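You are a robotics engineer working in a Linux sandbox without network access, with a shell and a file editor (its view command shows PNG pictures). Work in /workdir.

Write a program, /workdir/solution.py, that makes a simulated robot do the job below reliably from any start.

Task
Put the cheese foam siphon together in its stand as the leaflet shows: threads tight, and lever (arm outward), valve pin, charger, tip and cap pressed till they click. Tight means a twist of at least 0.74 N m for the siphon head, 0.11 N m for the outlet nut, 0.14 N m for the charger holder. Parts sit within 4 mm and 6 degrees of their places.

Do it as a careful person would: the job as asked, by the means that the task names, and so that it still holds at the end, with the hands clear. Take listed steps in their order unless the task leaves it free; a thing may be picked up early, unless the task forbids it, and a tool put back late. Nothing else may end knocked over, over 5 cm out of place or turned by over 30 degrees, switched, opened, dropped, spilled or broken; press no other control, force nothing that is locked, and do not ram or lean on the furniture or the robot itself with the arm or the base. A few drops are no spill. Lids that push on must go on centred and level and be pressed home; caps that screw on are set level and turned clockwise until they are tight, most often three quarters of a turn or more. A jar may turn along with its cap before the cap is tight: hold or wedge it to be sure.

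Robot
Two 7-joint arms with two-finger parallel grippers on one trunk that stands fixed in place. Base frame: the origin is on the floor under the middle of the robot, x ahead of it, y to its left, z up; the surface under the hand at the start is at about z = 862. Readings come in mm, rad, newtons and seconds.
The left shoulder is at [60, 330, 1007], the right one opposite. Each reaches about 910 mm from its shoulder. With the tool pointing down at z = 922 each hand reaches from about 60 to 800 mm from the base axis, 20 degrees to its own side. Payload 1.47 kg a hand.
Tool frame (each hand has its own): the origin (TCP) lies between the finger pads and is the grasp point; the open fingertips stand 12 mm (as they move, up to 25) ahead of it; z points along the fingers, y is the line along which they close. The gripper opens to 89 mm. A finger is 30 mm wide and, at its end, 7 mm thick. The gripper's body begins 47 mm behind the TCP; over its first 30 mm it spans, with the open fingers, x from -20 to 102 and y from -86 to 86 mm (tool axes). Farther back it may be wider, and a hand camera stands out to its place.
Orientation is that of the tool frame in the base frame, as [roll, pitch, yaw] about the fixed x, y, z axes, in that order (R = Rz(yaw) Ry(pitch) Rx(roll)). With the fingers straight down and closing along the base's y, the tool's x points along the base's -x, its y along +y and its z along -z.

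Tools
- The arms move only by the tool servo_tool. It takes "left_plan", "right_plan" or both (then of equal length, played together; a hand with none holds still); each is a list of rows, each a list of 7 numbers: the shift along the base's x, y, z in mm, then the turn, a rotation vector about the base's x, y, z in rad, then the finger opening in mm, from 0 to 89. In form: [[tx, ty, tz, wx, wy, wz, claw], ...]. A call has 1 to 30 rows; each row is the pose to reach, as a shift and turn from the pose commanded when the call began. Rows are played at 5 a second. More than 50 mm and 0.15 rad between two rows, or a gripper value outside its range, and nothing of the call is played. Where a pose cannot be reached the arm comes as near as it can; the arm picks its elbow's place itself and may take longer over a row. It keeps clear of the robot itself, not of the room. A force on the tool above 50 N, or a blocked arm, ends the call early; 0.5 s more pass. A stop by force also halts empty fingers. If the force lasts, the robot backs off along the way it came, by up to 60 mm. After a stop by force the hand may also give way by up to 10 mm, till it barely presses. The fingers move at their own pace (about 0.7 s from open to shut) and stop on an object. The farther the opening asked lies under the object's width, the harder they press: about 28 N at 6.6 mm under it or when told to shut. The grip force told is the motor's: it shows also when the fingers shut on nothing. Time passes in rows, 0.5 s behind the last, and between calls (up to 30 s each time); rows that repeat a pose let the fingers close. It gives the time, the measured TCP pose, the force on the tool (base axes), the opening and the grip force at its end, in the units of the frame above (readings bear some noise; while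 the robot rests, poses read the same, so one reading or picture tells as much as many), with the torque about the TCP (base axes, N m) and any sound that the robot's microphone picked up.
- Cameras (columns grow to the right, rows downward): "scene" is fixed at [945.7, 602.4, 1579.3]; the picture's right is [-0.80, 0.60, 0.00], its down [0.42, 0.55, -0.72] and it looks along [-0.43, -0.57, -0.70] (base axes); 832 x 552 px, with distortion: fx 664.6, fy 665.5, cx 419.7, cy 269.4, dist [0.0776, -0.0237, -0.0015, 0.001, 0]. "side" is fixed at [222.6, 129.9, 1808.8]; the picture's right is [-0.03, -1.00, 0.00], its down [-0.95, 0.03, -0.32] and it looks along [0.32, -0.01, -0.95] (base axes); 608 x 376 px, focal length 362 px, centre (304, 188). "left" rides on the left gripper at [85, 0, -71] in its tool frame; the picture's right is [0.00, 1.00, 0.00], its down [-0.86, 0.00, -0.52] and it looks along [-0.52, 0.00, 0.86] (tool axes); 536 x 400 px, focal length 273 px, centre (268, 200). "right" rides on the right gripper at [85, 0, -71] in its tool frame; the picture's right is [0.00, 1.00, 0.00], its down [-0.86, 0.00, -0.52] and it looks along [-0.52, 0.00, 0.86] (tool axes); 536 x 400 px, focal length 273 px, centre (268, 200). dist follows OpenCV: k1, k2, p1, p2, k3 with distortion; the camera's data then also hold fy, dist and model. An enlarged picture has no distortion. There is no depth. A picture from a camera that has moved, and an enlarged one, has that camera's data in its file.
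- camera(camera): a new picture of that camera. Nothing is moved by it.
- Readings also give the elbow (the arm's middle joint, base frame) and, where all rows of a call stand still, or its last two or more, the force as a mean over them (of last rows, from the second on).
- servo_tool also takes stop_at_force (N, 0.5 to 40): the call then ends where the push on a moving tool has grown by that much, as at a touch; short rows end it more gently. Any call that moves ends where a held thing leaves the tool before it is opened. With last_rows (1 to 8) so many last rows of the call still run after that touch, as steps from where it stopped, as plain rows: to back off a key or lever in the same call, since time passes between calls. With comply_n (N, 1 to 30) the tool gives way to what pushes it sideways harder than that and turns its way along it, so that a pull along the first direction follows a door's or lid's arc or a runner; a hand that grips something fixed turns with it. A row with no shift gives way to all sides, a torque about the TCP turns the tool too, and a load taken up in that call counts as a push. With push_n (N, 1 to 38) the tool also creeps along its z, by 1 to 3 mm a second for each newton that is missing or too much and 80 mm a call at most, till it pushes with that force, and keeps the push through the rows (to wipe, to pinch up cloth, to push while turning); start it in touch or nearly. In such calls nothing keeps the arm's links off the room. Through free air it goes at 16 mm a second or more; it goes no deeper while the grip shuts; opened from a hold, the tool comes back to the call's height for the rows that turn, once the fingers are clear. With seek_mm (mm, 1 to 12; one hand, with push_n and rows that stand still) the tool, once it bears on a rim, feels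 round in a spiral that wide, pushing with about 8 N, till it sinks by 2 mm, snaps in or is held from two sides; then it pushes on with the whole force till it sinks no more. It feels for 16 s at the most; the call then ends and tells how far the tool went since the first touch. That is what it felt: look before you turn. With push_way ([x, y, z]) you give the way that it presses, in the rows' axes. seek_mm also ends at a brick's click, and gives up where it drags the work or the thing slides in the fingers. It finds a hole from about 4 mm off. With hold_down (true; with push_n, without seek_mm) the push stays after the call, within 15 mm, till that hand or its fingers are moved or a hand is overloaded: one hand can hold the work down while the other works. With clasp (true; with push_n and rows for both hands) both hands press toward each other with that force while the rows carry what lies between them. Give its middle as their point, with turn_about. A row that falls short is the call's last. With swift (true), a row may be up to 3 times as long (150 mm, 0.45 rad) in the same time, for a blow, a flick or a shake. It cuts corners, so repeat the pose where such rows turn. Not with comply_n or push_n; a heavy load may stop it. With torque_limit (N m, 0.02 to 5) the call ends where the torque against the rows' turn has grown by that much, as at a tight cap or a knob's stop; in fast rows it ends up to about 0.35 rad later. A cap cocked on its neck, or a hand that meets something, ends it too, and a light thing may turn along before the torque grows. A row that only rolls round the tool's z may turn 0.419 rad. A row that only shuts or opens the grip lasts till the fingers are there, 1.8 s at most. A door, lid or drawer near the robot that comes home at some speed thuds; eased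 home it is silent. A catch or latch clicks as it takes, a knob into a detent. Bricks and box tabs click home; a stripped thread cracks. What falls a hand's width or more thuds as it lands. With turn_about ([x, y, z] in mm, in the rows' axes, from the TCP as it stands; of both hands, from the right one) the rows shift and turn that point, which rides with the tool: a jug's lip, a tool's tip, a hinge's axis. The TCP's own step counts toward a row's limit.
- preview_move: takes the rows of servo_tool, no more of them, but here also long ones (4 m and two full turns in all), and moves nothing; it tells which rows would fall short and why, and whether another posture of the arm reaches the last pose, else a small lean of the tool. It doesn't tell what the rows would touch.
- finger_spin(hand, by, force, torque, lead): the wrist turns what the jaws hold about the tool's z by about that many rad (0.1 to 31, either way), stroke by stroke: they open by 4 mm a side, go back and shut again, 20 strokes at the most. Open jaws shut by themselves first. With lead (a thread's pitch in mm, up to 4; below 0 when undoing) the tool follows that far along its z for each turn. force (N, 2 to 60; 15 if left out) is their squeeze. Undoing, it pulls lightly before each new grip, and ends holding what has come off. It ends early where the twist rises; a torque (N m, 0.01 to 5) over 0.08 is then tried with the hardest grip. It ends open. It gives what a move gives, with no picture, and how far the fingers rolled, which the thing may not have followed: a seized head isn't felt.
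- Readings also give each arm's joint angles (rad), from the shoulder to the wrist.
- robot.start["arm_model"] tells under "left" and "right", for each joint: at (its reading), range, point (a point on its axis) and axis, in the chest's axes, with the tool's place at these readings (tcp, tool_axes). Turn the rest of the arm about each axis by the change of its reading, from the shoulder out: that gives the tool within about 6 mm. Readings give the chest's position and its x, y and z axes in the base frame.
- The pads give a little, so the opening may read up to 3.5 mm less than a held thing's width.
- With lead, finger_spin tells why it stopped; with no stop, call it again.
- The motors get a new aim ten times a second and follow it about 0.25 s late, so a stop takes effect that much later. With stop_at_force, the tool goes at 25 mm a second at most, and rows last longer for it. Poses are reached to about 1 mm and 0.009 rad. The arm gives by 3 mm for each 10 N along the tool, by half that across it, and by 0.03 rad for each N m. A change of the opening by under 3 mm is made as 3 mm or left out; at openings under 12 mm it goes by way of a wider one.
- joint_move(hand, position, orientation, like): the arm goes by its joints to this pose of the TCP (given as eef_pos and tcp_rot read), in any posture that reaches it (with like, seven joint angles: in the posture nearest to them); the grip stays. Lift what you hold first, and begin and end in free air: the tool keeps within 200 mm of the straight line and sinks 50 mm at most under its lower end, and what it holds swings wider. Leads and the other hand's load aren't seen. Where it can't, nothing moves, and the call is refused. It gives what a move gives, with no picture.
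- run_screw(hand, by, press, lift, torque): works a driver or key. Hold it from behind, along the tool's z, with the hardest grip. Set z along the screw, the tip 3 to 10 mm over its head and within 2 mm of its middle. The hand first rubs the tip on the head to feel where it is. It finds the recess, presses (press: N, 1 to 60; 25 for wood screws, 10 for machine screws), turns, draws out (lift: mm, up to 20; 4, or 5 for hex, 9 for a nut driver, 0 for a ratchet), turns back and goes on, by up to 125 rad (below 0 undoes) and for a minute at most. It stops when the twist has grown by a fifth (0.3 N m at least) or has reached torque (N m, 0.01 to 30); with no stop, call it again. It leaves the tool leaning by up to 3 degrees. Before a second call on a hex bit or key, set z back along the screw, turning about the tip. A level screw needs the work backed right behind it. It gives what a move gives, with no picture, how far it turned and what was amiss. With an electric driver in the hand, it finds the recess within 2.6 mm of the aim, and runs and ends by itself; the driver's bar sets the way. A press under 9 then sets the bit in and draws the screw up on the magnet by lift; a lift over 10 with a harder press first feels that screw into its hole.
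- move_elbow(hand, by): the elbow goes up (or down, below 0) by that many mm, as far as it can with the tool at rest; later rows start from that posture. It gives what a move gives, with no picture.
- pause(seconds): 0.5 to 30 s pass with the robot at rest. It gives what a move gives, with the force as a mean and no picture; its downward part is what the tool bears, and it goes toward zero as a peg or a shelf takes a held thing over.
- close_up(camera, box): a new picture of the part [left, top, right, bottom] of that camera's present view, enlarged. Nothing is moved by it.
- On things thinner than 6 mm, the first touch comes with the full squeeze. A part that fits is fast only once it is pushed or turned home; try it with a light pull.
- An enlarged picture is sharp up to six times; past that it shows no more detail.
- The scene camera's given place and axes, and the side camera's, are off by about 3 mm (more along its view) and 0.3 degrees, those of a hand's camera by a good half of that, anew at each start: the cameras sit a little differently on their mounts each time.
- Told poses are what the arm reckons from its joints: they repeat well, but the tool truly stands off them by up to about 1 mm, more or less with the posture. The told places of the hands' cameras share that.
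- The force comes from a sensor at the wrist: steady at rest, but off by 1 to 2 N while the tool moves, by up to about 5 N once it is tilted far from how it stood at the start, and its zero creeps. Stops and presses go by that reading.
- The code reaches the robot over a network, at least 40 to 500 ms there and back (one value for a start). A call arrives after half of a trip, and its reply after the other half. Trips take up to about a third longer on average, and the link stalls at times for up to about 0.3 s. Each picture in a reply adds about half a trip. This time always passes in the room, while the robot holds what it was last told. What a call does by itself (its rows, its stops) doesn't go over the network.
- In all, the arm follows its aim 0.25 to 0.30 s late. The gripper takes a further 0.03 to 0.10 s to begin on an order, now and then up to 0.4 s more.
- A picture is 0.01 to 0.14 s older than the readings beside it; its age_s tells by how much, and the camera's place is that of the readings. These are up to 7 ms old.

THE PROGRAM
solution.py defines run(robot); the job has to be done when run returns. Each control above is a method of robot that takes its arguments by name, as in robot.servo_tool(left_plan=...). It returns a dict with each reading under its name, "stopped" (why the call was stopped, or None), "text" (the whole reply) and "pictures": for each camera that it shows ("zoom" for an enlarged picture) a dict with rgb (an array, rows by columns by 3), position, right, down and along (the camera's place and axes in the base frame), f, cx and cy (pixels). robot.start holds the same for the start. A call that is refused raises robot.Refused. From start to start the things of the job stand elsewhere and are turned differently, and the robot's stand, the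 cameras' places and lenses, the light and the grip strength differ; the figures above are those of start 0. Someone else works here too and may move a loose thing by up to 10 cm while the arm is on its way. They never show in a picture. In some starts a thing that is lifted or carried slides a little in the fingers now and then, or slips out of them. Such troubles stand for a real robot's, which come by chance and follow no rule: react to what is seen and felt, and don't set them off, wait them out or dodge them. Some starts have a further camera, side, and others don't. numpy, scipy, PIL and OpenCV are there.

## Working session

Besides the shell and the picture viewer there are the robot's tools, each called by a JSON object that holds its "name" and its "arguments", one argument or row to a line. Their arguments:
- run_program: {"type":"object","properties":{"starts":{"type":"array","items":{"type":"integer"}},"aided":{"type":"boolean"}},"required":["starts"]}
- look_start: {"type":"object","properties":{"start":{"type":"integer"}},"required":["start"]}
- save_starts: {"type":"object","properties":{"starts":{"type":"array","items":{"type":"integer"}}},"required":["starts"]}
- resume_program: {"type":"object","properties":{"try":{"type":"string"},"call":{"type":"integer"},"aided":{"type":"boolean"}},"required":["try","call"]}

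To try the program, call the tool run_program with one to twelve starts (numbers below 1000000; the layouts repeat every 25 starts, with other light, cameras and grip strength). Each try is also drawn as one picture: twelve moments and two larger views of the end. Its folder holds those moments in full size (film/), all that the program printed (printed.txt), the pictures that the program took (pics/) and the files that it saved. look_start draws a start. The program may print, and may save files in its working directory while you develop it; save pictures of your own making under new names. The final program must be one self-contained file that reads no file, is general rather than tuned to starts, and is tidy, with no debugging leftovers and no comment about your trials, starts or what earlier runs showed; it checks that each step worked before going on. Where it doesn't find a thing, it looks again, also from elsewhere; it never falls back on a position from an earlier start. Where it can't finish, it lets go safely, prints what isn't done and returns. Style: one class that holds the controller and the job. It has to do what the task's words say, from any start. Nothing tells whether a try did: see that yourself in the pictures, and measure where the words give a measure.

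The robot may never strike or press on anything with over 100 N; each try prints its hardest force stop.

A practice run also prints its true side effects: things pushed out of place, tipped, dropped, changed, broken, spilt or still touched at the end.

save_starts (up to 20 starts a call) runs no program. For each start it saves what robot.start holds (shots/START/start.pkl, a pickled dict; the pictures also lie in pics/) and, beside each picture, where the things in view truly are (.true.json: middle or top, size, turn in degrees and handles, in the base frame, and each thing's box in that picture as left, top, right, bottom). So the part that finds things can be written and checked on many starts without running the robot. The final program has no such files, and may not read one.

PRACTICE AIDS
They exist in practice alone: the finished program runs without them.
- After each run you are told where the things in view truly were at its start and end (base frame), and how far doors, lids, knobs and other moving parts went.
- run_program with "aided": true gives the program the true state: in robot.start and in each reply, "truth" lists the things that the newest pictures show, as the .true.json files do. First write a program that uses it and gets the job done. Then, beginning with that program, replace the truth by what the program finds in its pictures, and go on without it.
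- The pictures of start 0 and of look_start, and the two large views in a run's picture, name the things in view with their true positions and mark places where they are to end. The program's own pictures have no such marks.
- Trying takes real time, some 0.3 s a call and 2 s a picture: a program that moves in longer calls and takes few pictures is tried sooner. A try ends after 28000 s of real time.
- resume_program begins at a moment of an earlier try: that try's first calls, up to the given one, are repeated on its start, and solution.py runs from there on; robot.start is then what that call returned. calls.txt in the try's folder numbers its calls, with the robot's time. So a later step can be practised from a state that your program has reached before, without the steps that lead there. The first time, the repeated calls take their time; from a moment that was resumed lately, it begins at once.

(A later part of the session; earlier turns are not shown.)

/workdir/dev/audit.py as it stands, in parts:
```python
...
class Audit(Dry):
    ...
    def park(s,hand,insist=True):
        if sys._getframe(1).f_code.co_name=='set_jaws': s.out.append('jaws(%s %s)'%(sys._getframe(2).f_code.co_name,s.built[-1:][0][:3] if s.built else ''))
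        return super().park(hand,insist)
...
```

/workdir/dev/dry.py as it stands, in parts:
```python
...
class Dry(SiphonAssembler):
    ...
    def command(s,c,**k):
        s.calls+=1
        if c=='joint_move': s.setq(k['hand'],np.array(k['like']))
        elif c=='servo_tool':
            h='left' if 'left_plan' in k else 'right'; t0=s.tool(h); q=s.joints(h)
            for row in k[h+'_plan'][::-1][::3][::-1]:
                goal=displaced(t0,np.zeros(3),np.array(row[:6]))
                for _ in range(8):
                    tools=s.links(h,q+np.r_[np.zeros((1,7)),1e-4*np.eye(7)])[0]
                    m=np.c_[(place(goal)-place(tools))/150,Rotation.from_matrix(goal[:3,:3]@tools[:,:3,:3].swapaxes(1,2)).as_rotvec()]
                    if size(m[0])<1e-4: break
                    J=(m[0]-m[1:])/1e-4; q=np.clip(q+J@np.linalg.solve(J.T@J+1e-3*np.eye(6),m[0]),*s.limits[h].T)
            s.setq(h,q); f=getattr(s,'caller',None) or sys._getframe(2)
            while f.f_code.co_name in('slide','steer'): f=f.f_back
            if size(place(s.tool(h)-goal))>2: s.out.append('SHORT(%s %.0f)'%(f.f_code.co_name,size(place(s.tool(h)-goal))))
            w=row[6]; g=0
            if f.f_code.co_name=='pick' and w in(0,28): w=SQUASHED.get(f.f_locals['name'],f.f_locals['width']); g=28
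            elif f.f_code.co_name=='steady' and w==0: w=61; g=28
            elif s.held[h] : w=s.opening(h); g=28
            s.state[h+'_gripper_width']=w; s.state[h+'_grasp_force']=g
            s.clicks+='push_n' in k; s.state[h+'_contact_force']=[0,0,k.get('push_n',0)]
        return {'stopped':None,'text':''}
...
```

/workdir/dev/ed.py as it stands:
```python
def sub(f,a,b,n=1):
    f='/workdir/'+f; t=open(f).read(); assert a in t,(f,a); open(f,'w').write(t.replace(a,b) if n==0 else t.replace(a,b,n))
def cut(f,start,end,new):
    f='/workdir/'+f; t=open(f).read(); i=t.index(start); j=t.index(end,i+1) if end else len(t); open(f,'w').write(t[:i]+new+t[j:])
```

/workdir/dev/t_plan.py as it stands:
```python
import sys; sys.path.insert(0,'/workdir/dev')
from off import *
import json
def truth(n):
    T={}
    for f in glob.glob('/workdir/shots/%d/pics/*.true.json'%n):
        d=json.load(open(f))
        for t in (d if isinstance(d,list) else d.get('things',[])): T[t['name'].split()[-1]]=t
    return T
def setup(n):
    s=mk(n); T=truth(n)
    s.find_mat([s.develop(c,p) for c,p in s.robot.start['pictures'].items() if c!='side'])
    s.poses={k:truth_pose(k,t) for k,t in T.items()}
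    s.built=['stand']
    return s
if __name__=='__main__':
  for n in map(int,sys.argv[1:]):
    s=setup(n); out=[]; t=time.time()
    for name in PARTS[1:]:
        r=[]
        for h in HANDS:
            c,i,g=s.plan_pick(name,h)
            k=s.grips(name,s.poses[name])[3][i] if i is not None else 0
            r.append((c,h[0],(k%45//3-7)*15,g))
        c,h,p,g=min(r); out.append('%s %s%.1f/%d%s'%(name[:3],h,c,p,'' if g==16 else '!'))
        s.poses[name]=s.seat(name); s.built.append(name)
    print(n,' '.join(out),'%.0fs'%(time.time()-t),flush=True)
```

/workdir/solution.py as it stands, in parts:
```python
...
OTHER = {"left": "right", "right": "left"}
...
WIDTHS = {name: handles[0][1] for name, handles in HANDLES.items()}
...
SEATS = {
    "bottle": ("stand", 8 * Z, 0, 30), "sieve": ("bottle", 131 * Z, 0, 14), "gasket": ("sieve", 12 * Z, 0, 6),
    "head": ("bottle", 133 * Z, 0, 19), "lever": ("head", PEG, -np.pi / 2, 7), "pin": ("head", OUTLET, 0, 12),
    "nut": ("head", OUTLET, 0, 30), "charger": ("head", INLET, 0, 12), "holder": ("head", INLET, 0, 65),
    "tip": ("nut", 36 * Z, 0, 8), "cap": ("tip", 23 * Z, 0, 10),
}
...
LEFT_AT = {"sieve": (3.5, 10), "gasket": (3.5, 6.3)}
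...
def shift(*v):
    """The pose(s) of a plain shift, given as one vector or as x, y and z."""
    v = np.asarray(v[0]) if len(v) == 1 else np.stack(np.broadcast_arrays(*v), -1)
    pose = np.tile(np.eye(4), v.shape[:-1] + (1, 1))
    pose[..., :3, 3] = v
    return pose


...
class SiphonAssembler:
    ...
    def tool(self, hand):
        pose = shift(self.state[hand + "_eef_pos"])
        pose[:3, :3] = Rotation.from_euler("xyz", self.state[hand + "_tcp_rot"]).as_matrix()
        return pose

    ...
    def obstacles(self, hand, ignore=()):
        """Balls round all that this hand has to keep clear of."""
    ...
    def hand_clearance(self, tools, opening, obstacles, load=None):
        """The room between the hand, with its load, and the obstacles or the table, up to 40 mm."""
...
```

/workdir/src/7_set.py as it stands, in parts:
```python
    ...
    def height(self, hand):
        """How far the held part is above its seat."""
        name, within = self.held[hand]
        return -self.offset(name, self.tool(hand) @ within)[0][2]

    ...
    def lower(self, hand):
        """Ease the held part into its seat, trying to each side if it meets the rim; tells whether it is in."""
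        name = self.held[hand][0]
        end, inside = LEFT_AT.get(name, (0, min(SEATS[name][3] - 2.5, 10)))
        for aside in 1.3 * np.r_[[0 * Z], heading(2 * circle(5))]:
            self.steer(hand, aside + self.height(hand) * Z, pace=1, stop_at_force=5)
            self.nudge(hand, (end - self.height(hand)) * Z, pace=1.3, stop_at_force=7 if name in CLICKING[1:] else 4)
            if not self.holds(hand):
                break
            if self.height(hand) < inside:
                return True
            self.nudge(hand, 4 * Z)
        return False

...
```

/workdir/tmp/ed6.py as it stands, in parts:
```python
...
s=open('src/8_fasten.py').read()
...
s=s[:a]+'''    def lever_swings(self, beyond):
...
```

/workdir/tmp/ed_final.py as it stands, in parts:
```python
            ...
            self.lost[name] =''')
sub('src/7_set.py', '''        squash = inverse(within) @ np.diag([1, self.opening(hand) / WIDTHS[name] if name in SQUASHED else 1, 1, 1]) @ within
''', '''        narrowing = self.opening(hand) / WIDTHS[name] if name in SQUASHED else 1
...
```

```bash
cd /workdir; sed -n 15,40p dev/dry.py; sed -i "s/if f.f_code.co_name=='pick' and w in(0,28): w=SQUASHED.get(f.f_locals\['name'\],f.f_locals\['width'\]); g=28/if f.f_code.co_name=='close_in' and w in(0,28): f=f.f_back; w=SQUASHED.get(f.f_locals['name'],f.f_locals['width']); g=28/" dev/dry.py; grep -n "close_in" dev/dry.py; cat dev/audit.py | head -40; time dev/auditall 22 23 24 25 1 2
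```

```text
            h='left' if 'left_plan' in k else 'right'; t0=s.tool(h); q=s.joints(h)
            for row in k[h+'_plan'][::-1][::3][::-1]:
                goal=displaced(t0,np.zeros(3),np.array(row[:6]))
                for _ in range(8):
                    tools=s.links(h,q+np.r_[np.zeros((1,7)),1e-4*np.eye(7)])[0]
                    m=np.c_[(place(goal)-place(tools))/150,Rotation.from_matrix(goal[:3,:3]@tools[:,:3,:3].swapaxes(1,2)).as_rotvec()]
                    if size(m[0])<1e-4: break
                    J=(m[0]-m[1:])/1e-4; q=np.clip(q+J@np.linalg.solve(J.T@J+1e-3*np.eye(6),m[0]),*s.limits[h].T)
            s.setq(h,q); f=getattr(s,'caller',None) or sys._getframe(2)
            while f.f_code.co_name in('slide','steer'): f=f.f_back
            if size(place(s.tool(h)-goal))>2: s.out.append('SHORT(%s %.0f)'%(f.f_code.co_name,size(place(s.tool(h)-goal))))
            w=row[6]; g=0
            if f.f_code.co_name=='pick' and w in(0,28): w=SQUASHED.get(f.f_locals['name'],f.f_locals['width']); g=28
            elif f.f_code.co_name=='steady' and w==0: w=61; g=28
            elif s.held[h] : w=s.opening(h); g=28
            s.state[h+'_gripper_width']=w; s.state[h+'_grasp_force']=g
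            s.clicks+='push_n' in k; s.state[h+'_contact_force']=[0,0,k.get('push_n',0)]
        return {'stopped':None,'text':''}
    def find_mat(s,v): s.mat=pickle.load(open('/workdir/tmp/mats.pkl','rb'))[s.n]; return True
    def find_leaflet(s): s.poses['leaflet']=s.T.get('leaflet',s.mat@shift(237,0,-12)@turn(Y,.52))
    def hunt(s,names,ruled_out=()):
        for k in [k for k in names if k in s.T]: s.poses[k]=s.settled(k,s.T[k],place(s.T[k])+380*Z)
        return True
    def look_again(s,h,name,*a): return {'pose':s.poses[name]}
    def shoot(s,h,*a): return {'pose':s.tool(h)@s.mount[h]}
    def measure(s,name,pose,spread,views):
27:            if f.f_code.co_name=='close_in' and w in(0,28): f=f.f_back; w=SQUASHED.get(f.f_locals['name'],f.f_locals['width']); g=28
"""dry run with an audit of all servo moves against the model; N = layout + 25*seed (seed>0: random head yaw, one moved part)"""
import sys; sys.path.insert(0,'/workdir/dev')
from dry import *
import io, contextlib
class Audit(Dry):
    def __init__(s,n):
        super().__init__(n%25); s.rng=np.random.default_rng(n); s.seed=n//25; s.last=None; s.seen=set(); s.turned=False
    def hunt(s,names,ruled_out=()):
        if ruled_out: return False
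        r=super().hunt(names)
        if s.seed and len(names)>1:
            for name in s.rng.choice(PARTS[1:],2,replace=False):
                old=s.poses.pop(name); s.poses[name]=old
                for _ in range(50):
                    p=shift(s.rng.uniform(20,100)*heading(s.rng.uniform(0,7)))@displaced(old,s.extent(name)[0],np.r_[0,0,0,0,0,s.rng.uniform(-1,1)])
                    p=shift((MAT_Z-s.bottom(name,p))*Z)@p; b=s.balls_at(name,p)
                    o=np.concatenate([s.balls_at(k,q) for k,q in s.poses.items() if k!=name])
                    if s.mat_margin(b[:,:3]).min()>10 and (cdist(b[:,:2],o[:,:2])-b[:,3:]-o[:,3]).min()>12: s.poses[name]=s.T[name]=p; break
        return r
    def read_turn(s,*a):
        if s.seed and not s.turned: s.poses['head']=s.poses['head']@turn(Z,s.rng.uniform(0,7)); s.turned=True
        return True
    def park(s,hand,insist=True):
        if sys._getframe(1).f_code.co_name=='set_jaws': s.out.append('jaws(%s %s)'%(sys._getframe(2).f_code.co_name,s.built[-1:][0][:3] if s.built else ''))
        return super().park(hand,insist)
    def command(s,c,**k):
        if c!='servo_tool': return Dry.command(s,c,**k)
        h='left' if 'left_plan' in k else 'right'; t0=s.tool(h); w0=s.opening(h); q0=s.joints(h)
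        f=sys._getframe(2)
        while f.f_code.co_name in('slide','steer','roll'): f=f.f_back
        who=f.f_code.co_name; name=f.f_locals.get('name'); L=f.f_locals
        s.caller=f; r=Dry.command(s,c,**k); w1=s.opening(h); row=np.array(k[h+'_plan'][-1][:6])
        if who=='let_go' and name is None: ok={'bottle'} if f.f_back.f_code.co_name=='screw' else {'lever'}
        else: ok={'steady':{'bottle'},'point_lever':{'lever'},'turn_siphon':{'head'},'screw':{name},'set_jaws':set()}.get(who,{name})
        for share in np.linspace(0,1,7)[1:]:
            t=displaced(t0,np.zeros(3),row*share)[None]; w=w0+share*(w1-w0)
            things={k:s.balls_at(k,p) for k,p in s.poses.items()}
            keep=s.poses; s.poses={}; things['other']=s.obstacles(h); s.poses=keep
            for thing,b in things.items():
                if size(b[:,:3]-place(t[0])).min()>260 or (name,thing) in(('gasket','gasket'),('gasket','sieve')) or who=='turn_siphon' and thing in PARTS[:5] or (name,thing)==('pin','head') and who in('set_in','let_go'): continue
23 ...HIT(close_in None>gasket -2) ....| cha r4.8/90! ...c 479
22 ...HIT(close_in None>gasket -2) ........c 450
25 ...HIT(close_in None>gasket -2) ........c 468
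24 ~lev r6.4/4090 ...HIT(close_in None>gasket -2) ..| pin -inf/0! ~pin l2.6/90 ......c 489
1 [491. -41.] ...HIT(close_in None>gasket -2) .....jaws(bring cha) ...c 492
2 [518. -85.] ...HIT(close_in None>gasket -2) ....| cha -inf/0! ~cha r1.6/910 .jaws(bring cha) .HIT(lower holder>other -3) HIT(let_go holder>other -6) ..c 513
real	5m41.179s
user	10m4.776s
sys	0m13.832s
```

```bash
cd /workdir; python3 - <<'E'
import sys; sys.path.insert(0,'dev')
from ed import sub
sub('src/7_set.py','''        end, inside = LEFT_AT.get(name, (0, min(SEATS[name][3] - 2.5, 10)))
''','''        end, inside = LEFT_AT.get(name, (0, min(SEATS[name][3] - 2.5, 10)))
        way = shift(0, 0, np.linspace(0, -self.height(hand), 3))[:, None] @ self.tool(hand) @ shift(0, 0, (0, -45))
        if self.hand_clearance(np.concatenate(way), WIDTHS[name] + 11, self.obstacles(hand, self.poses)).min() < 8:
            self.park(OTHER[hand])
''')
sub('dev/audit.py',"who=f.f_code.co_name; name=f.f_locals.get('name'); L=f.f_locals","who=f.f_code.co_name; g=f.f_back if who=='close_in' else f; name=g.f_locals.get('name'); L=g.f_locals; who=g.f_code.co_name")
sub('dev/audit.py',"        return super().park(hand,insist)","        if sys._getframe(1).f_code.co_name=='lower': s.out.append('away(%s)'%s.held[OTHER[hand]][0])\n        return super().park(hand,insist)")
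E
time dev/auditall 2 3; dev/mk; awk 'length>120{print FILENAME": "FNR": "length}' solution.py; cat src/8_fasten.py
```

```text
2 [518. -85.] .......| cha -inf/0! ~cha r1.6/910 .jaws(bring cha) .away(holder) ..c 516
3 ...........c 451
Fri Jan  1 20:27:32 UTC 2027
    # ------------------------------------------------------------------ screwing and pressing

    def holds_on_bottle(self, name):
        """Routes to hold the bottle from the side, and the options to rate them with."""
        height, lean, depth, spin = grid((58, 70, 82, 94), (1.25, 1.42, 1.57), (7, 12), circle(36))
        grips = (shift(place(self.poses["bottle"])) @ shift(0, 0, height) @ turn(Z, spin) @ turn(Y, -lean)
                 @ turn(X, np.pi) @ shift(0, 0, depth - tip_ahead(WIDTHS["bottle"])))
        camera = carry(grips, box_corners(hand_boxes(0)[8:9])) - place(self.crowns(name)[0])
        swept = np.stack([0 * camera[..., 0], size(camera[..., :2]), -camera[..., 2]], -1).reshape(-1, 3)
        gaps = box_distance(swept, hand_boxes(WIDTHS[name] + 10)).reshape(len(grips), -1).min(1)
        return grips[:, None] @ shift(0, 0, (-70, -35, 0)), {
            "costs": np.clip(6 - gaps, 0, 15) / 3 + 2 / depth, "opening": 89, "room": 4, "ignore": ("bottle",)}

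    def steady(self, hand, name):
        """Hold the bottle while a part is screwed on; tells whether the hand has it."""
        routes, options = self.holds_on_bottle(name)
        self.set_jaws(hand, 89)
        index = self.reach(hand, routes, **options)
        if index is None:
            return False
        self.slide(hand, routes[index, -1], pace=5, stop_at_force=6)
        self.nudge(hand, claw=0)
        return abs(self.opening(hand) - WIDTHS["bottle"]) < 4

    def crowns(self, name):
        """Tool poses to turn a built part from above."""
        level = CROWN[name] + tip_ahead(WIDTHS[name])
        return shift(place(self.poses[name]) + level * Z) @ turn(Z, circle(24)) @ turn(X, np.pi)

    def crown(self, hand, name, stroke):
        """Put the open fingers round a built part from above; returns how much of the stroke there is room for."""
        if not self.set_jaws(hand, WIDTHS[name] + 10):
            return 0
        for angle in (stroke, stroke / 2, stroke / 4):
            steps = np.r_[shift(0, 0, [-45]), turn(Z, np.linspace(0, -1.05 * angle, 9))]
            index = self.reach(hand, self.crowns(name)[:, None] @ steps, ignore=(name, *PARTS[1:5]), room=-4)
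            if index is not None:
                goal = self.crowns(name)[index]
                self.slide(hand, goal @ shift(0, 0, -30))
                self.centre(hand, name)
                goal[:2, 3] = self.poses[name][:2, 3]
                return 0 if self.slide(hand, goal, pace=5, stop_at_force=6)["stopped"] else angle
        return 0

    def centre(self, hand, name):
        """See from this hand just where a built part stands; tells whether it is seen."""
        group = {other: self.poses[other] for other in (name, *self.built[3:])}
        view = self.close_look(hand, name, group[name])
        sighting = self.sight(view, group, np.diag([2, 2, 0.1, 0.002, 0.002, 0.06]))
        if sighting["score"] > 0.3:
            self.move_built(name, sighting["pose"])
        return sighting["score"] > 0.3

    def torque(self, hand):
        return self.state[hand + "_ft_torque"][2]

    def roll(self, hand, angle, **options):
        """Roll the downward tool round its own z; the angle counts as seen from above."""
        return self.nudge(hand, rotation=angle * Z, **{"swing": 0.4, **options})

    def wind(self, hand, name, stroke):
        """Turn the part between the fingers clockwise, stroke by stroke, till it is tight; tells whether it is."""
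        start, gap = self.joints(hand)[6], self.opening(hand)
        for count in range(1, int(36 / -stroke)):
            idle = self.torque(hand)
            self.nudge(hand, claw=0)
            reply = self.roll(hand, stroke, by=0.35 * stroke * Z, swing=0.4 if count * stroke > -12 else 0.2,
                              torque_limit=max(0.3 * TIGHT[name], 0.1))
            twists = [self.torque(hand)]
            if reply["stopped"] or twists[0] - idle > 0.08:
                while len(twists) < 16 and twists[-1] - idle < 1.2 * TIGHT[name] + 0.05:
                    self.roll(hand, -0.03)
                    twists.append(self.torque(hand))
            self.nudge(hand, claw=gap)
            reached = max(twists) - (idle + self.torque(hand)) / 2
            if reached > 1.05 * TIGHT[name] + 0.03:
                print(f"The {name} is tight at {reached:.2f} N m.")
                return True
            self.roll(hand, (self.joints(hand)[6] - start) * JOINT_SIGNS[hand][6])
        return False

    def screw(self, name):
        """Screw a part tight with one hand while the other holds the bottle; tells whether it is tight."""
        routes, options = self.holds_on_bottle(name)
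        hand = min(HANDS, key=lambda hand: self.effort(OTHER[hand], routes, **options)
                   + self.effort(hand, shift(45 * Z) @ self.crowns(name), ignore=self.built))
        self.park(hand)
        stroke = self.steady(OTHER[hand], name) and self.crown(hand, name, STROKE)
        tight = stroke and self.wind(hand, name, stroke)
        self.nudge(hand, 45 * Z, pace=15)
        self.let_go(OTHER[hand], 70)
        return tight and (name != "head" or self.read_turn(hand))

    def read_turn(self, hand):
        """See from this hand how the head's bosses stand; tells whether they are seen."""
        return self.fit_turn([self.close_look(hand, "head", self.poses["head"])], circle(24))

    def turn_siphon(self, hand, angle):
        """Turn head and bottle in the stand with this hand; tells whether they stand as wanted."""
        room = self.crown(hand, "head", angle / np.ceil(abs(angle) / 2))
        if not room:
            return False
        count = round(angle / room)
        gap = self.opening(hand)
        for stroke in range(count):
            if stroke:
                self.nudge(hand, rotation=-angle / count * Z)
            self.nudge(hand, claw=0)
            self.nudge(hand, rotation=angle / count * Z)
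            self.nudge(hand, claw=gap)
        self.poses["head"] = self.poses["head"] @ turn(Z, angle)
        self.nudge(hand, 55 * Z)
        return self.read_turn(hand)

    def face(self, hand, within):
        """Turn the siphon so that this hand can set the lever on, and the outlet is easy to get at."""
        routes, options = self.ways_in("lever", within)
        head = self.poses["head"]
        outlet_away = np.cos(bearing(-axis(head, 0)) + circle(24) - bearing(place(head)))
        index = self.foresee(hand, routes, costs=0.5 * outlet_away + 0.4 * (circle(24) > 0), **options)[0][1]
        if index:
            nearer = min(HANDS, key=lambda hand: size(self.shoulder[hand] - place(head)))
            self.park(OTHER[nearer])
            self.turn_siphon(nearer, wrap(circle(24)[index]))

    def lever_swings(self, beyond):
        """Routes that take the loose lever from above and swing its arm outward, and by this angle beyond."""
        grips = shift(28.5, 0, tip_ahead(8) - 5) @ turn(Z, circle(2)) @ turn(X, np.pi)
        start, goal = self.poses["lever"] @ grips, self.seat("lever") @ turn(Z, beyond) @ grips
        return np.stack([shift(45 * Z) @ start, start, goal], 1)

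    def point_lever(self):
        """See whether the loose lever's arm points outward, and swing it there if not; tells whether it does."""
        beyond, swung = 0.0, False
        for allowed in (0.04, 0.04, 0.05, 0.06, 0.07):
            if self.sits("lever") is None:
                break
            short = self.offset("lever", self.poses["lever"])[1][2]
            if abs(short) < allowed:
                return True
            beyond = np.clip(beyond + 0.7 * short * swung, -0.15, 0.15)
            hand, index = self.bring(self.lever_swings(beyond), 26, ignore=("lever",), room=0)
            if index is None:
                break
            self.centre(hand, "head")
            _, start, goal = self.lever_swings(beyond)[index]
            swung = not self.slide(hand, start, pace=5, stop_at_force=5)["stopped"]
            if swung:
                self.nudge(hand, claw=0)
                self.slide(hand, goal, pace=2, swing=0.07, torque_limit=0.5)
            self.let_go(hand)
        return False

    def press(self, name):
        """Press a part home from above with shut fingers; tells whether it bears a hard push down on its seat."""
        top = place(self.seat(name)) + (PROFILES[name][-1][1] + tip_ahead(0)) * Z
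        spin, aside = grid(circle(24), (0, -8, 8))
        tools = shift(top) @ turn(Z, spin) @ turn(X, np.pi) @ shift(aside, 0, 0)
        routes = shift(0, 0, (45, 0)) @ tools[:, None]
        hand, index = self.bring(routes, 0, costs=abs(aside) / 30, ignore=(name,), room=1)
        if index is None:
            return False
        before = place(self.seat(name))
        self.centre(hand, "head")
        goal = shift(place(self.seat(name)) - before) @ tools[index]
        self.slide(hand, shift((SEATS[name][3] + 2) * Z) @ goal, pace=5, stop_at_force=5)
        self.slide(hand, shift(-2 * Z) @ goal, pace=1.5, stop_at_force=4)
        for push in (14, 26, 38):
            self.nudge(hand, rest=5, push_n=push)
        home = self.force(hand)[2] > 33 and self.tool(hand)[2, 3] < goal[2, 3] + (4 if self.clicks else 1.5)
        if home:
            print(f"The {name} is pressed home, {'with' if self.clicks else 'without'} a click.")
        self.nudge(hand, (SEATS[name][3] + 35 + 0.7 * self.force(hand)[2]) * Z, pace=15)
        return home

real	2m5.188s
user	3m30.028s
sys	0m5.838s
```

```bash
cd /workdir; cp solution.py tmp/final_v6.py; rm -rf tmp/src_v6; cp -r src tmp/src_v6; grep -c "class " solution.py; tail -5 solution.py
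```

```text
1
        print("Not fitted: " + ", ".join(missing) if missing else "The siphon is put together.")


def run(robot):
    SiphonAssembler(robot).run()
```

{"name": "run_program", "arguments": {
  "starts": [247,248,249,250,251,252,253,254],
  "aided": false
}}

```text
start 247: the program ran to its end; ended at 1317 s after 717 calls; force stops 0; side effects: none; picture: runs/049_start247/film.png
truly, at the start (base frame, mm): siphon stand middle [370.0, -23.0, 881.0], turned -65.0 degrees; siphon bottle middle [586.0, 79.0, 934.0], turned -129.0 degrees; neck sieve middle [733.0, 73.0, 871.0], turned -78.0 degrees; head gasket middle [522.0, 199.0, 867.0], turned -4.0 degrees; siphon head middle [732.0, 182.0, 884.0], turned -54.0 degrees; siphon lever middle [521.0, -238.0, 868.0], turned -171.0 degrees; brass valve pin middle [633.0, 190.0, 866.0], turned -90.0 degrees; outlet nut middle [632.0, 12.0, 873.0], turned -64.0 degrees; gas charger middle [466.0, -110.0, 871.0], turned 163.0 degrees; charger holder middle [540.0, -41.0, 875.0], turned 144.0 degrees; foam tip middle [620.0, -124.0, 871.0], turned 114.0 degrees; tip cap middle [655.0, -59.0, 871.0], turned -132.0 degrees; small drying block middle [476.0, -193.0, 878.0], turned -135.0 degrees; leaflet middle [737.0, -296.0, 983.0], turned -147.0 degrees
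truly, at the end (base frame, mm): siphon stand middle [370.0, -23.0, 881.0], turned -65.0 degrees; siphon bottle middle [371.0, -23.0, 942.0], turned -32.0 degrees; neck sieve middle [371.0, -23.0, 1010.0], turned -37.0 degrees; head gasket middle [370.0, -23.0, 1018.0], turned 35.0 degrees; siphon head middle [371.0, -23.0, 1025.0], turned 155.0 degrees; siphon lever middle [387.0, 6.0, 1031.0], turned 156.0 degrees; brass valve pin middle [386.0, -30.0, 1050.0], turned 33.0 degrees; outlet nut middle [386.0, -30.0, 1057.0], turned -50.0 degrees; gas charger middle [357.0, -16.0, 1067.0], turned -149.0 degrees; charger holder middle [357.0, -16.0, 1074.0], turned 72.0 degrees; foam tip middle [386.0, -30.0, 1088.0], turned -42.0 degrees; tip cap middle [386.0, -30.0, 1104.0], turned -23.0 degrees; small drying block middle [476.0, -193.0, 878.0], turned -135.0 degrees
The gasket has slipped from the fingers.
The head is tight at 1.05 N m.
The lever is pressed home, with a click.
The pin is pressed home, with a click.
The nut is tight at 0.20 N m.
The charger is pressed home, with a click.
The holder is tight at 0.23 N m.
The tip is pressed home, with a click.
The cap is pressed home, with a click.
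The siphon is put together.

start 248: the program ran to its end; ended at 1221 s after 736 calls; force stops 0; side effects: none; picture: runs/049_start248/film.png
truly, at the start (base frame, mm): siphon stand middle [501.0, -28.0, 881.0], turned 133.0 degrees; siphon bottle middle [628.0, 82.0, 934.0], turned -43.0 degrees; neck sieve middle [686.0, 159.0, 871.0], turned 57.0 degrees; head gasket middle [622.0, 203.0, 867.0], turned 153.0 degrees; siphon head middle [658.0, -41.0, 884.0], turned 116.0 degrees; siphon lever middle [341.0, -37.0, 868.0], turned -81.0 degrees; brass valve pin middle [493.0, 152.0, 866.0], turned 10.0 degrees; outlet nut middle [385.0, -70.0, 873.0], turned -94.0 degrees; gas charger middle [528.0, -145.0, 871.0], turned 112.0 degrees; charger holder middle [359.0, -232.0, 875.0], turned -166.0 degrees; foam tip middle [296.0, -198.0, 871.0], turned 32.0 degrees; tip cap middle [306.0, -92.0, 871.0], turned -32.0 degrees; small drying block middle [525.0, -212.0, 878.0], turned -132.0 degrees
truly, at the end (base frame, mm): siphon stand middle [479.0, 32.0, 881.0], turned 125.0 degrees; siphon bottle middle [479.0, 31.0, 942.0], turned -85.0 degrees; neck sieve middle [479.0, 30.0, 1010.0], turned 11.0 degrees; head gasket middle [480.0, 30.0, 1018.0], turned 109.0 degrees; siphon head middle [479.0, 31.0, 1025.0], turned -77.0 degrees; siphon lever middle [446.0, 25.0, 1031.0], turned -72.0 degrees; brass valve pin middle [475.0, 47.0, 1050.0], turned 59.0 degrees; outlet nut middle [475.0, 47.0, 1057.0], turned -168.0 degrees; gas charger middle [483.0, 16.0, 1067.0], turned -67.0 degrees; charger holder middle [483.0, 16.0, 1074.0], turned -82.0 degrees; foam tip middle [475.0, 47.0, 1088.0], turned 101.0 degrees; tip cap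 middle [475.0, 47.0, 1104.0], turned -78.0 degrees; small drying block middle [525.0, -212.0, 878.0], turned -132.0 degrees
The head is tight at 0.99 N m.
The lever is pressed home, with a click.
The pin is pressed home, with a click.
The nut is tight at 0.26 N m.
The charger is pressed home, with a click.
The holder is tight at 0.22 N m.
The tip is pressed home, with a click.
The cap is pressed home, with a click.
The siphon is put together.

start 249: the program ran to its end; ended at 1234 s after 743 calls; force stops 0; side effects: none; picture: runs/049_start249/film.png
truly, at the start (base frame, mm): siphon stand middle [409.0, -77.0, 881.0], turned -134.0 degrees; siphon bottle middle [620.0, -8.0, 934.0], turned -131.0 degrees; neck sieve middle [738.0, 277.0, 871.0], turned 53.0 degrees; head gasket middle [639.0, 241.0, 867.0], turned -62.0 degrees; siphon head middle [476.0, 42.0, 884.0], turned -75.0 degrees; siphon lever middle [493.0, -141.0, 873.0], turned -129.0 degrees; brass valve pin middle [500.0, -31.0, 866.0], turned -28.0 degrees; outlet nut middle [773.0, 95.0, 873.0], turned -67.0 degrees; gas charger middle [414.0, -218.0, 871.0], turned 114.0 degrees; charger holder middle [530.0, -240.0, 875.0], turned 66.0 degrees; foam tip middle [350.0, -176.0, 871.0], turned -170.0 degrees; tip cap middle [535.0, 82.0, 871.0], turned 109.0 degrees; small drying block middle [526.0, -126.0, 878.0], turned -140.0 degrees
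truly, at the end (base frame, mm): siphon stand middle [409.0, -77.0, 881.0], turned -134.0 degrees; siphon bottle middle [411.0, -77.0, 942.0], turned -156.0 degrees; neck sieve middle [410.0, -78.0, 1010.0], turned -74.0 degrees; head gasket middle [410.0, -77.0, 1018.0], turned -149.0 degrees; siphon head middle [411.0, -77.0, 1025.0], turned 48.0 degrees; siphon lever middle [434.0, -101.0, 1031.0], turned 47.0 degrees; brass valve pin middle [399.0, -89.0, 1050.0], turned 68.0 degrees; outlet nut middle [399.0, -89.0, 1057.0], turned -73.0 degrees; gas charger middle [421.0, -66.0, 1067.0], turned -53.0 degrees; charger holder middle [421.0, -66.0, 1074.0], turned -31.0 degrees; foam tip middle [400.0, -89.0, 1088.0], turned -87.0 degrees; tip cap middle [400.0, -89.0, 1104.0], turned 111.0 degrees
The head is tight at 0.91 N m.
The lever is pressed home, with a click.
The pin is pressed home, with a click.
The nut is tight at 0.20 N m.
The charger is pressed home, with a click.
The holder is tight at 0.21 N m.
The tip is pressed home, with a click.
The cap is pressed home, with a click.
The siphon is put together.

start 250: the program ran to its end; ended at 1189 s after 720 calls; force stops 0; side effects: none; picture: runs/049_start250/film.png
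truly, at the start (base frame, mm): siphon stand middle [494.0, 105.0, 881.0], turned 10.0 degrees; siphon bottle middle [791.0, 278.0, 934.0], turned -74.0 degrees; neck sieve middle [822.0, 172.0, 871.0], turned -28.0 degrees; head gasket middle [695.0, 217.0, 867.0], turned 59.0 degrees; siphon head middle [656.0, 135.0, 884.0], turned 135.0 degrees; siphon lever middle [633.0, -83.0, 868.0], turned 147.0 degrees; brass valve pin middle [491.0, -64.0, 866.0], turned 75.0 degrees; outlet nut middle [614.0, -33.0, 873.0], turned 93.0 degrees; gas charger middle [306.0, -104.0, 871.0], turned 146.0 degrees; charger holder middle [338.0, -17.0, 875.0], turned 37.0 degrees; foam tip middle [406.0, -157.0, 871.0], turned 119.0 degrees; tip cap middle [388.0, -69.0, 871.0], turned 2.0 degrees; small drying block middle [511.0, -158.0, 878.0], turned -135.0 degrees
truly, at the end (base frame, mm): siphon stand middle [494.0, 105.0, 881.0], turned 10.0 degrees; siphon bottle middle [496.0, 104.0, 942.0], turned -45.0 degrees; neck sieve middle [495.0, 104.0, 1010.0], turned 31.0 degrees; head gasket middle [496.0, 104.0, 1018.0], turned 132.0 degrees; siphon head middle [496.0, 104.0, 1025.0], turned 25.0 degrees; siphon lever middle [507.0, 72.0, 1031.0], turned 23.0 degrees; brass valve pin middle [480.0, 97.0, 1050.0], turned 88.0 degrees; outlet nut middle [480.0, 97.0, 1057.0], turned -148.0 degrees; gas charger middle [509.0, 111.0, 1067.0], turned -63.0 degrees; charger holder middle [509.0, 111.0, 1074.0], turned 63.0 degrees; foam tip middle [480.0, 97.0, 1088.0], turned -110.0 degrees; tip cap middle [480.0, 97.0, 1104.0], turned 116.0 degrees
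The head is tight at 1.11 N m.
The lever is pressed home, with a click.
The pin is pressed home, with a click.
The nut is tight at 0.20 N m.
The charger is pressed home, with a click.
The holder is tight at 0.22 N m.
The tip is pressed home, with a click.
The cap is pressed home, with a click.
The siphon is put together.

start 251: the program ran to its end; ended at 1523 s after 710 calls; force stops 0; side effects: none; picture: runs/049_start251/film.png
truly, at the start (base frame, mm): siphon stand middle [523.0, -28.0, 881.0], turned -135.0 degrees; siphon bottle middle [590.0, -129.0, 934.0], turned 140.0 degrees; neck sieve middle [671.0, 19.0, 871.0], turned -21.0 degrees; head gasket middle [570.0, 215.0, 867.0], turned 143.0 degrees; siphon head middle [754.0, 66.0, 884.0], turned 24.0 degrees; siphon lever middle [253.0, -174.0, 868.0], turned 90.0 degrees; brass valve pin middle [310.0, -59.0, 866.0], turned 68.0 degrees; outlet nut middle [449.0, 38.0, 873.0], turned 1.0 degrees; gas charger middle [638.0, -57.0, 871.0], turned 71.0 degrees; charger holder middle [308.0, -282.0, 875.0], turned 134.0 degrees; foam tip middle [329.0, -119.0, 871.0], turned -144.0 degrees; tip cap middle [385.0, 50.0, 871.0], turned 79.0 degrees; small drying block middle [441.0, -228.0, 878.0], turned -135.0 degrees; leaflet middle [704.0, -309.0, 983.0], turned -141.0 degrees
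truly, at the end (base frame, mm): siphon stand middle [480.0, -45.0, 881.0], turned -134.0 degrees; siphon bottle middle [481.0, -45.0, 942.0], turned 76.0 degrees; neck sieve middle [482.0, -46.0, 1010.0], turned -88.0 degrees; head gasket middle [482.0, -45.0, 1018.0], turned 30.0 degrees; siphon head middle [481.0, -45.0, 1025.0], turned 81.0 degrees; siphon lever middle [514.0, -53.0, 1031.0], turned 82.0 degrees; brass valve pin middle [479.0, -62.0, 1050.0], turned -123.0 degrees; outlet nut middle [479.0, -62.0, 1057.0], turned 173.0 degrees; gas charger middle [483.0, -30.0, 1067.0], turned 54.0 degrees; charger holder middle [484.0, -31.0, 1074.0], turned -112.0 degrees; foam tip middle [479.0, -62.0, 1088.0], turned -97.0 degrees; tip cap middle [479.0, -62.0, 1104.0], turned 101.0 degrees; small drying block middle [441.0, -228.0, 878.0], turned -135.0 degrees; leaflet middle [704.0, -309.0, 983.0], turned -141.0 degrees
The head is tight at 1.01 N m.
The lever is pressed home, with a click.
The pin is pressed home, with a click.
The nut is tight at 0.20 N m.
The charger is pressed home, with a click.
The holder is tight at 0.21 N m.
The tip is pressed home, with a click.
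The cap is pressed home, with a click.
The siphon is put together.

start 252: the program ran to its end; ended at 1214 s after 760 calls; force stops 0; side effects: none; picture: runs/049_start252/film.png
truly, at the start (base frame, mm): siphon stand middle [563.0, -36.0, 881.0], turned -139.0 degrees; siphon bottle middle [813.0, 0.0, 934.0], turned 5.0 degrees; neck sieve middle [658.0, 164.0, 871.0], turned 106.0 degrees; head gasket middle [474.0, 44.0, 867.0], turned -44.0 degrees; siphon head middle [691.0, 42.0, 884.0], turned -104.0 degrees; siphon lever middle [405.0, -116.0, 868.0], turned 109.0 degrees; brass valve pin middle [531.0, 73.0, 866.0], turned 1.0 degrees; outlet nut middle [737.0, -51.0, 873.0], turned 78.0 degrees; gas charger middle [546.0, -257.0, 871.0], turned -74.0 degrees; charger holder middle [676.0, -107.0, 875.0], turned -160.0 degrees; foam tip middle [438.0, -4.0, 871.0], turned 102.0 degrees; tip cap middle [355.0, -43.0, 871.0], turned -77.0 degrees; small drying block middle [489.0, -241.0, 878.0], turned -129.0 degrees
truly, at the end (base frame, mm): siphon stand middle [514.0, -78.0, 881.0], turned -139.0 degrees; siphon bottle middle [513.0, -77.0, 942.0], turned 91.0 degrees; neck sieve middle [513.0, -78.0, 1010.0], turned 127.0 degrees; head gasket middle [513.0, -78.0, 1018.0], turned -7.0 degrees; siphon head middle [513.0, -77.0, 1025.0], turned 95.0 degrees; siphon lever middle [547.0, -78.0, 1031.0], turned 95.0 degrees; brass valve pin middle [515.0, -94.0, 1050.0], turned -99.0 degrees; outlet nut middle [515.0, -94.0, 1057.0], turned 152.0 degrees; gas charger middle [512.0, -62.0, 1067.0], turned 121.0 degrees; charger holder middle [512.0, -62.0, 1074.0], turned -81.0 degrees; foam tip middle [515.0, -94.0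, 1088.0], turned -80.0 degrees; tip cap middle [515.0, -94.0, 1104.0], turned -25.0 degrees; small drying block middle [489.0, -241.0, 878.0], turned -129.0 degrees
The head is tight at 1.08 N m.
The lever is pressed home, with a click.
The pin is pressed home, with a click.
The nut is tight at 0.32 N m.
The charger is pressed home, with a click.
The holder is tight at 0.23 N m.
The tip is pressed home, with a click.
The cap is pressed home, with a click.
The siphon is put together.

start 253: the program ran to its end; ended at 1256 s after 680 calls; force stops 0; side effects: none; picture: runs/049_start253/film.png
truly, at the start (base frame, mm): siphon stand middle [503.0, 63.0, 881.0], turned 111.0 degrees; siphon bottle middle [565.0, -77.0, 934.0], turned 71.0 degrees; neck sieve middle [578.0, 165.0, 871.0], turned -133.0 degrees; head gasket middle [374.0, -37.0, 867.0], turned 50.0 degrees; siphon head middle [700.0, 145.0, 884.0], turned 45.0 degrees; siphon lever middle [247.0, -206.0, 868.0], turned 152.0 degrees; brass valve pin middle [644.0, -13.0, 866.0], turned -33.0 degrees; outlet nut middle [311.0, -69.0, 873.0], turned 178.0 degrees; gas charger middle [298.0, -184.0, 871.0], turned -56.0 degrees; charger holder middle [478.0, -269.0, 875.0], turned -14.0 degrees; foam tip middle [515.0, -165.0, 871.0], turned 167.0 degrees; tip cap middle [341.0, -146.0, 871.0], turned -33.0 degrees; small drying block middle [379.0, -220.0, 878.0], turned -139.0 degrees; leaflet middle [683.0, -328.0, 983.0], turned -133.0 degrees
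truly, at the end (base frame, mm): siphon stand middle [503.0, 63.0, 881.0], turned 111.0 degrees; siphon bottle middle [502.0, 63.0, 942.0], turned -104.0 degrees; neck sieve middle [503.0, 63.0, 1010.0], turned 29.0 degrees; head gasket middle [503.0, 63.0, 1018.0], turned -126.0 degrees; siphon head middle [502.0, 63.0, 1025.0], turned 28.0 degrees; siphon lever middle [515.0, 32.0, 1031.0], turned 26.0 degrees; brass valve pin middle [487.0, 55.0, 1050.0], turned -111.0 degrees; outlet nut middle [487.0, 55.0, 1057.0], turned -163.0 degrees; gas charger middle [516.0, 70.0, 1067.0], turned -76.0 degrees; charger holder middle [516.0, 70.0, 1074.0], turned -55.0 degrees; foam tip middle [487.0, 55.0, 1088.0], turned -111.0 degrees; tip cap middle [487.0, 55.0, 1104.0], turned 66.0 degrees; small drying block middle [379.0, -220.0, 878.0], turned -139.0 degrees; leaflet middle [683.0, -328.0, 983.0], turned -133.0 degrees
The head is tight at 0.99 N m.
The lever is pressed home, with a click.
The pin is pressed home, with a click.
The nut is tight at 0.20 N m.
The charger is pressed home, with a click.
The holder is tight at 0.22 N m.
The tip is pressed home, with a click.
The cap is pressed home, with a click.
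The siphon is put together.

start 254: the program ran to its end; ended at 1441 s after 753 calls; force stops 0; side effects: none; picture: runs/049_start254/film.png
truly, at the start (base frame, mm): siphon stand middle [390.0, -50.0, 881.0], turned -90.0 degrees; siphon bottle middle [277.0, 100.0, 934.0], turned 89.0 degrees; neck sieve middle [425.0, 180.0, 871.0], turned 136.0 degrees; head gasket middle [367.0, 109.0, 867.0], turned 169.0 degrees; siphon head middle [257.0, 7.0, 884.0], turned 109.0 degrees; siphon lever middle [520.0, 52.0, 868.0], turned -67.0 degrees; brass valve pin middle [310.0, -23.0, 866.0], turned 170.0 degrees; outlet nut middle [256.0, -269.0, 873.0], turned 179.0 degrees; gas charger middle [513.0, -82.0, 871.0], turned -152.0 degrees; charger holder middle [296.0, -110.0, 875.0], turned 92.0 degrees; foam tip middle [543.0, -188.0, 871.0], turned -111.0 degrees; tip cap middle [373.0, -188.0, 871.0], turned 40.0 degrees; small drying block middle [473.0, -250.0, 878.0], turned -90.0 degrees; leaflet middle [707.0, -65.0, 983.0], turned -91.0 degrees
truly, at the end (base frame, mm): siphon stand middle [390.0, -50.0, 881.0], turned -90.0 degrees; siphon bottle middle [391.0, -51.0, 942.0], turned 15.0 degrees; neck sieve middle [391.0, -50.0, 1010.0], turned 60.0 degrees; head gasket middle [392.0, -51.0, 1018.0], turned 82.0 degrees; siphon head middle [391.0, -51.0, 1025.0], turned -93.0 degrees; siphon lever middle [358.0, -46.0, 1031.0], turned -94.0 degrees; brass valve pin middle [392.0, -34.0, 1050.0], turned 71.0 degrees; outlet nut middle [392.0, -34.0, 1057.0], turned -178.0 degrees; gas charger middle [390.0, -66.0, 1067.0], turned -90.0 degrees; charger holder middle [390.0, -66.0, 1074.0], turned -73.0 degrees;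 foam tip middle [392.0, -34.0, 1088.0], turned 88.0 degrees; tip cap middle [392.0, -34.0, 1104.0], turned 99.0 degrees; small drying block middle [473.0, -250.0, 878.0], turned -90.0 degrees
The gasket has slipped from the fingers.
The head is tight at 0.95 N m.
The lever is pressed home, with a click.
The pin is pressed home, with a click.
The nut is tight at 0.19 N m.
The charger is pressed home, with a click.
The holder is tight at 0.23 N m.
The tip is pressed home, with a click.
The cap is pressed home, with a click.
The siphon is put together.
```

```bash
cd /workdir; ls runs/049_start248; ls runs/049_start248/pics | wc -l; ls runs/049_start248/pics | sed -n '1,400p' | grep png | tr '\n' ' ' | cut -c1-2500; echo; cat dev/seq.py; cat dev/yaws.py | head -20; cat dev/mont.py
```

```text
calls.txt
film
film.png
pics
printed.txt
solution.py
268
000_left.png 000_right.png 000_scene.png 000_side.png 007_zoom.png 008_zoom.png 009_zoom.png 010_zoom.png 012_zoom.png 014_zoom.png 015_zoom.png 016_zoom.png 017_zoom.png 020_zoom.png 021_zoom.png 022_zoom.png 023_zoom.png 024_zoom.png 025_zoom.png 026_zoom.png 027_zoom.png 029_zoom.png 030_zoom.png 031_zoom.png 032_zoom.png 034_zoom.png 035_zoom.png 036_zoom.png 037_zoom.png 039_zoom.png 044_zoom.png 047_zoom.png 054_zoom.png 055_zoom.png 056_zoom.png 057_zoom.png 058_zoom.png 059_zoom.png 061_zoom.png 065_zoom.png 069_zoom.png 072_zoom.png 079_zoom.png 083_zoom.png 089_zoom.png 095_zoom.png 098_zoom.png 100_zoom.png 103_zoom.png 119_zoom.png 125_zoom.png 135_zoom.png 140_zoom.png 148_zoom.png 159_zoom.png 162_zoom.png 169_zoom.png 179_zoom.png 182_zoom.png 184_zoom.png 196_zoom.png 198_zoom.png 205_zoom.png 215_zoom.png 218_zoom.png 222_zoom.png 232_zoom.png 235_zoom.png 238_zoom.png 248_zoom.png 252_zoom.png 258_zoom.png 277_zoom.png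 313_zoom.png 319_zoom.png 322_zoom.png 326_zoom.png 332_zoom.png 337_zoom.png 347_zoom.png 351_zoom.png 354_zoom.png 369_zoom.png 372_zoom.png 379_zoom.png 389_zoom.png 392_zoom.png 399_zoom.png 410_zoom.png 416_zoom.png 422_zoom.png 436_zoom.png 439_zoom.png 442_zoom.png 455_zoom.png 467_zoom.png 470_zoom.png 474_zoom.png 484_zoom.png 488_zoom.png 491_zoom.png 507_zoom.png 551_zoom.png 554_zoom.png 556_zoom.png 558_zoom.png 562_zoom.png 571_zoom.png 574_zoom.png 576_zoom.png 590_zoom.png 602_zoom.png 605_zoom.png 609_zoom.png 620_zoom.png 624_zoom.png 626_zoom.png 642_zoom.png 684_zoom.png 687_zoom.png 693_zoom.png 705_zoom.png 709_zoom.png 712_zoom.png 726_zoom.png 737_zoom.png 739_zoom.png 743_zoom.png 752_zoom.png 757_zoom.png 762_zoom.png 774_zoom.png 786_zoom.png 789_zoom.png 

import glob,json,numpy as np,os,sys
r,a,b=sys.argv[1],int(sys.argv[2]),int(sys.argv[3])
fs=iter(sorted(glob.glob('/workdir/runs/%s/pics/*_zoom.json'%r),key=lambda f:int(os.path.basename(f).split('_')[0]))); out=[]; last=None
for l in open('/workdir/runs/%s/calls.txt'%r):
    c=l.split(); n=int(c[0]); f=next(fs,None) if c[3]=='close_up' else None
    if not a<=n<=b: continue
    if f:
        j=json.load(open(f)); p=np.array(j['position'])
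        d=np.array(j['along'])+np.array(j['right'])*(268-j['cx'])/j['f']+np.array(j['down'])*(200-j['cy'])/j['f']; q=p+d*(870-p[2])/d[2]
        if last is None or abs(p-last).max()>1: out.append('\n#%d %ds cam(%d,%d,%d)'%(n,float(c[1]),*p))
        last=p; out.append('.' if j['f']<560 else ' p%s>(%d,%d) '%(os.path.basename(f).split('_')[0],*q[:2]))
    else: out.append({'servo_tool':'S','joint_move':'J'}.get(c[3],c[3])+('!' if len(c)>4 else ''))
print(''.join(out))
import glob,pickle,re,itertools,sys
for r in sorted(glob.glob('/workdir/runs/%s_*'%sys.argv[1])):
    P={'head':'bottle','nut':'head','holder':'head','lever':'head'}; H={n:[] for n in P}
    for f in sorted(glob.glob(r+'/v*.pkl')):
        v=pickle.load(open(f,'rb')); T=v['truth']
        for n,p in P.items():
            if n in v['built'][:-1] and '_set' in f and n in T: H[n].append(int((T[n]['yaw']-T[p]['yaw']+180)%360-180))
    print(r[-7:],' | '.join('%s %s..%s'%(n,h[:2],h[-2:]) for n,h in H.items()))
import sys,glob,pickle,cv2,numpy as np,os
# mont.py out cols width files...
out,cols,W=sys.argv[1],int(sys.argv[2]),int(sys.argv[3])
ims=[]
for f in sys.argv[4:]:
    im=pickle.load(open(f,'rb'))['rgb'] if f.endswith('pkl') else cv2.imread(f)[:,:,::-1]
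    im=(im if im.ndim==3 else cv2.imdecode(im,1))[:,:,::-1]
    im=(255*(im/255.)**0.6).astype(np.uint8)
    H=W*400//536; k=min(W/im.shape[1],H/im.shape[0])
    im=cv2.resize(im,None,fx=k,fy=k,interpolation=cv2.INTER_AREA if k<1 else cv2.INTER_CUBIC)[:H,:W]
    t=np.zeros((H,W,3),np.uint8); t[:im.shape[0],:im.shape[1]]=im
    cv2.putText(t,os.path.basename(f)[:-4],(4,16),0,0.5,(0,255,255),1); ims.append(t)
while len(ims)%cols: ims.append(np.zeros_like(ims[0]))
cv2.imwrite(out,np.vstack([np.hstack(ims[i:i+cols]) for i in range(0,len(ims),cols)]),[cv2.IMWRITE_JPEG_QUALITY,88] if out.endswith('jpg') else [])
```

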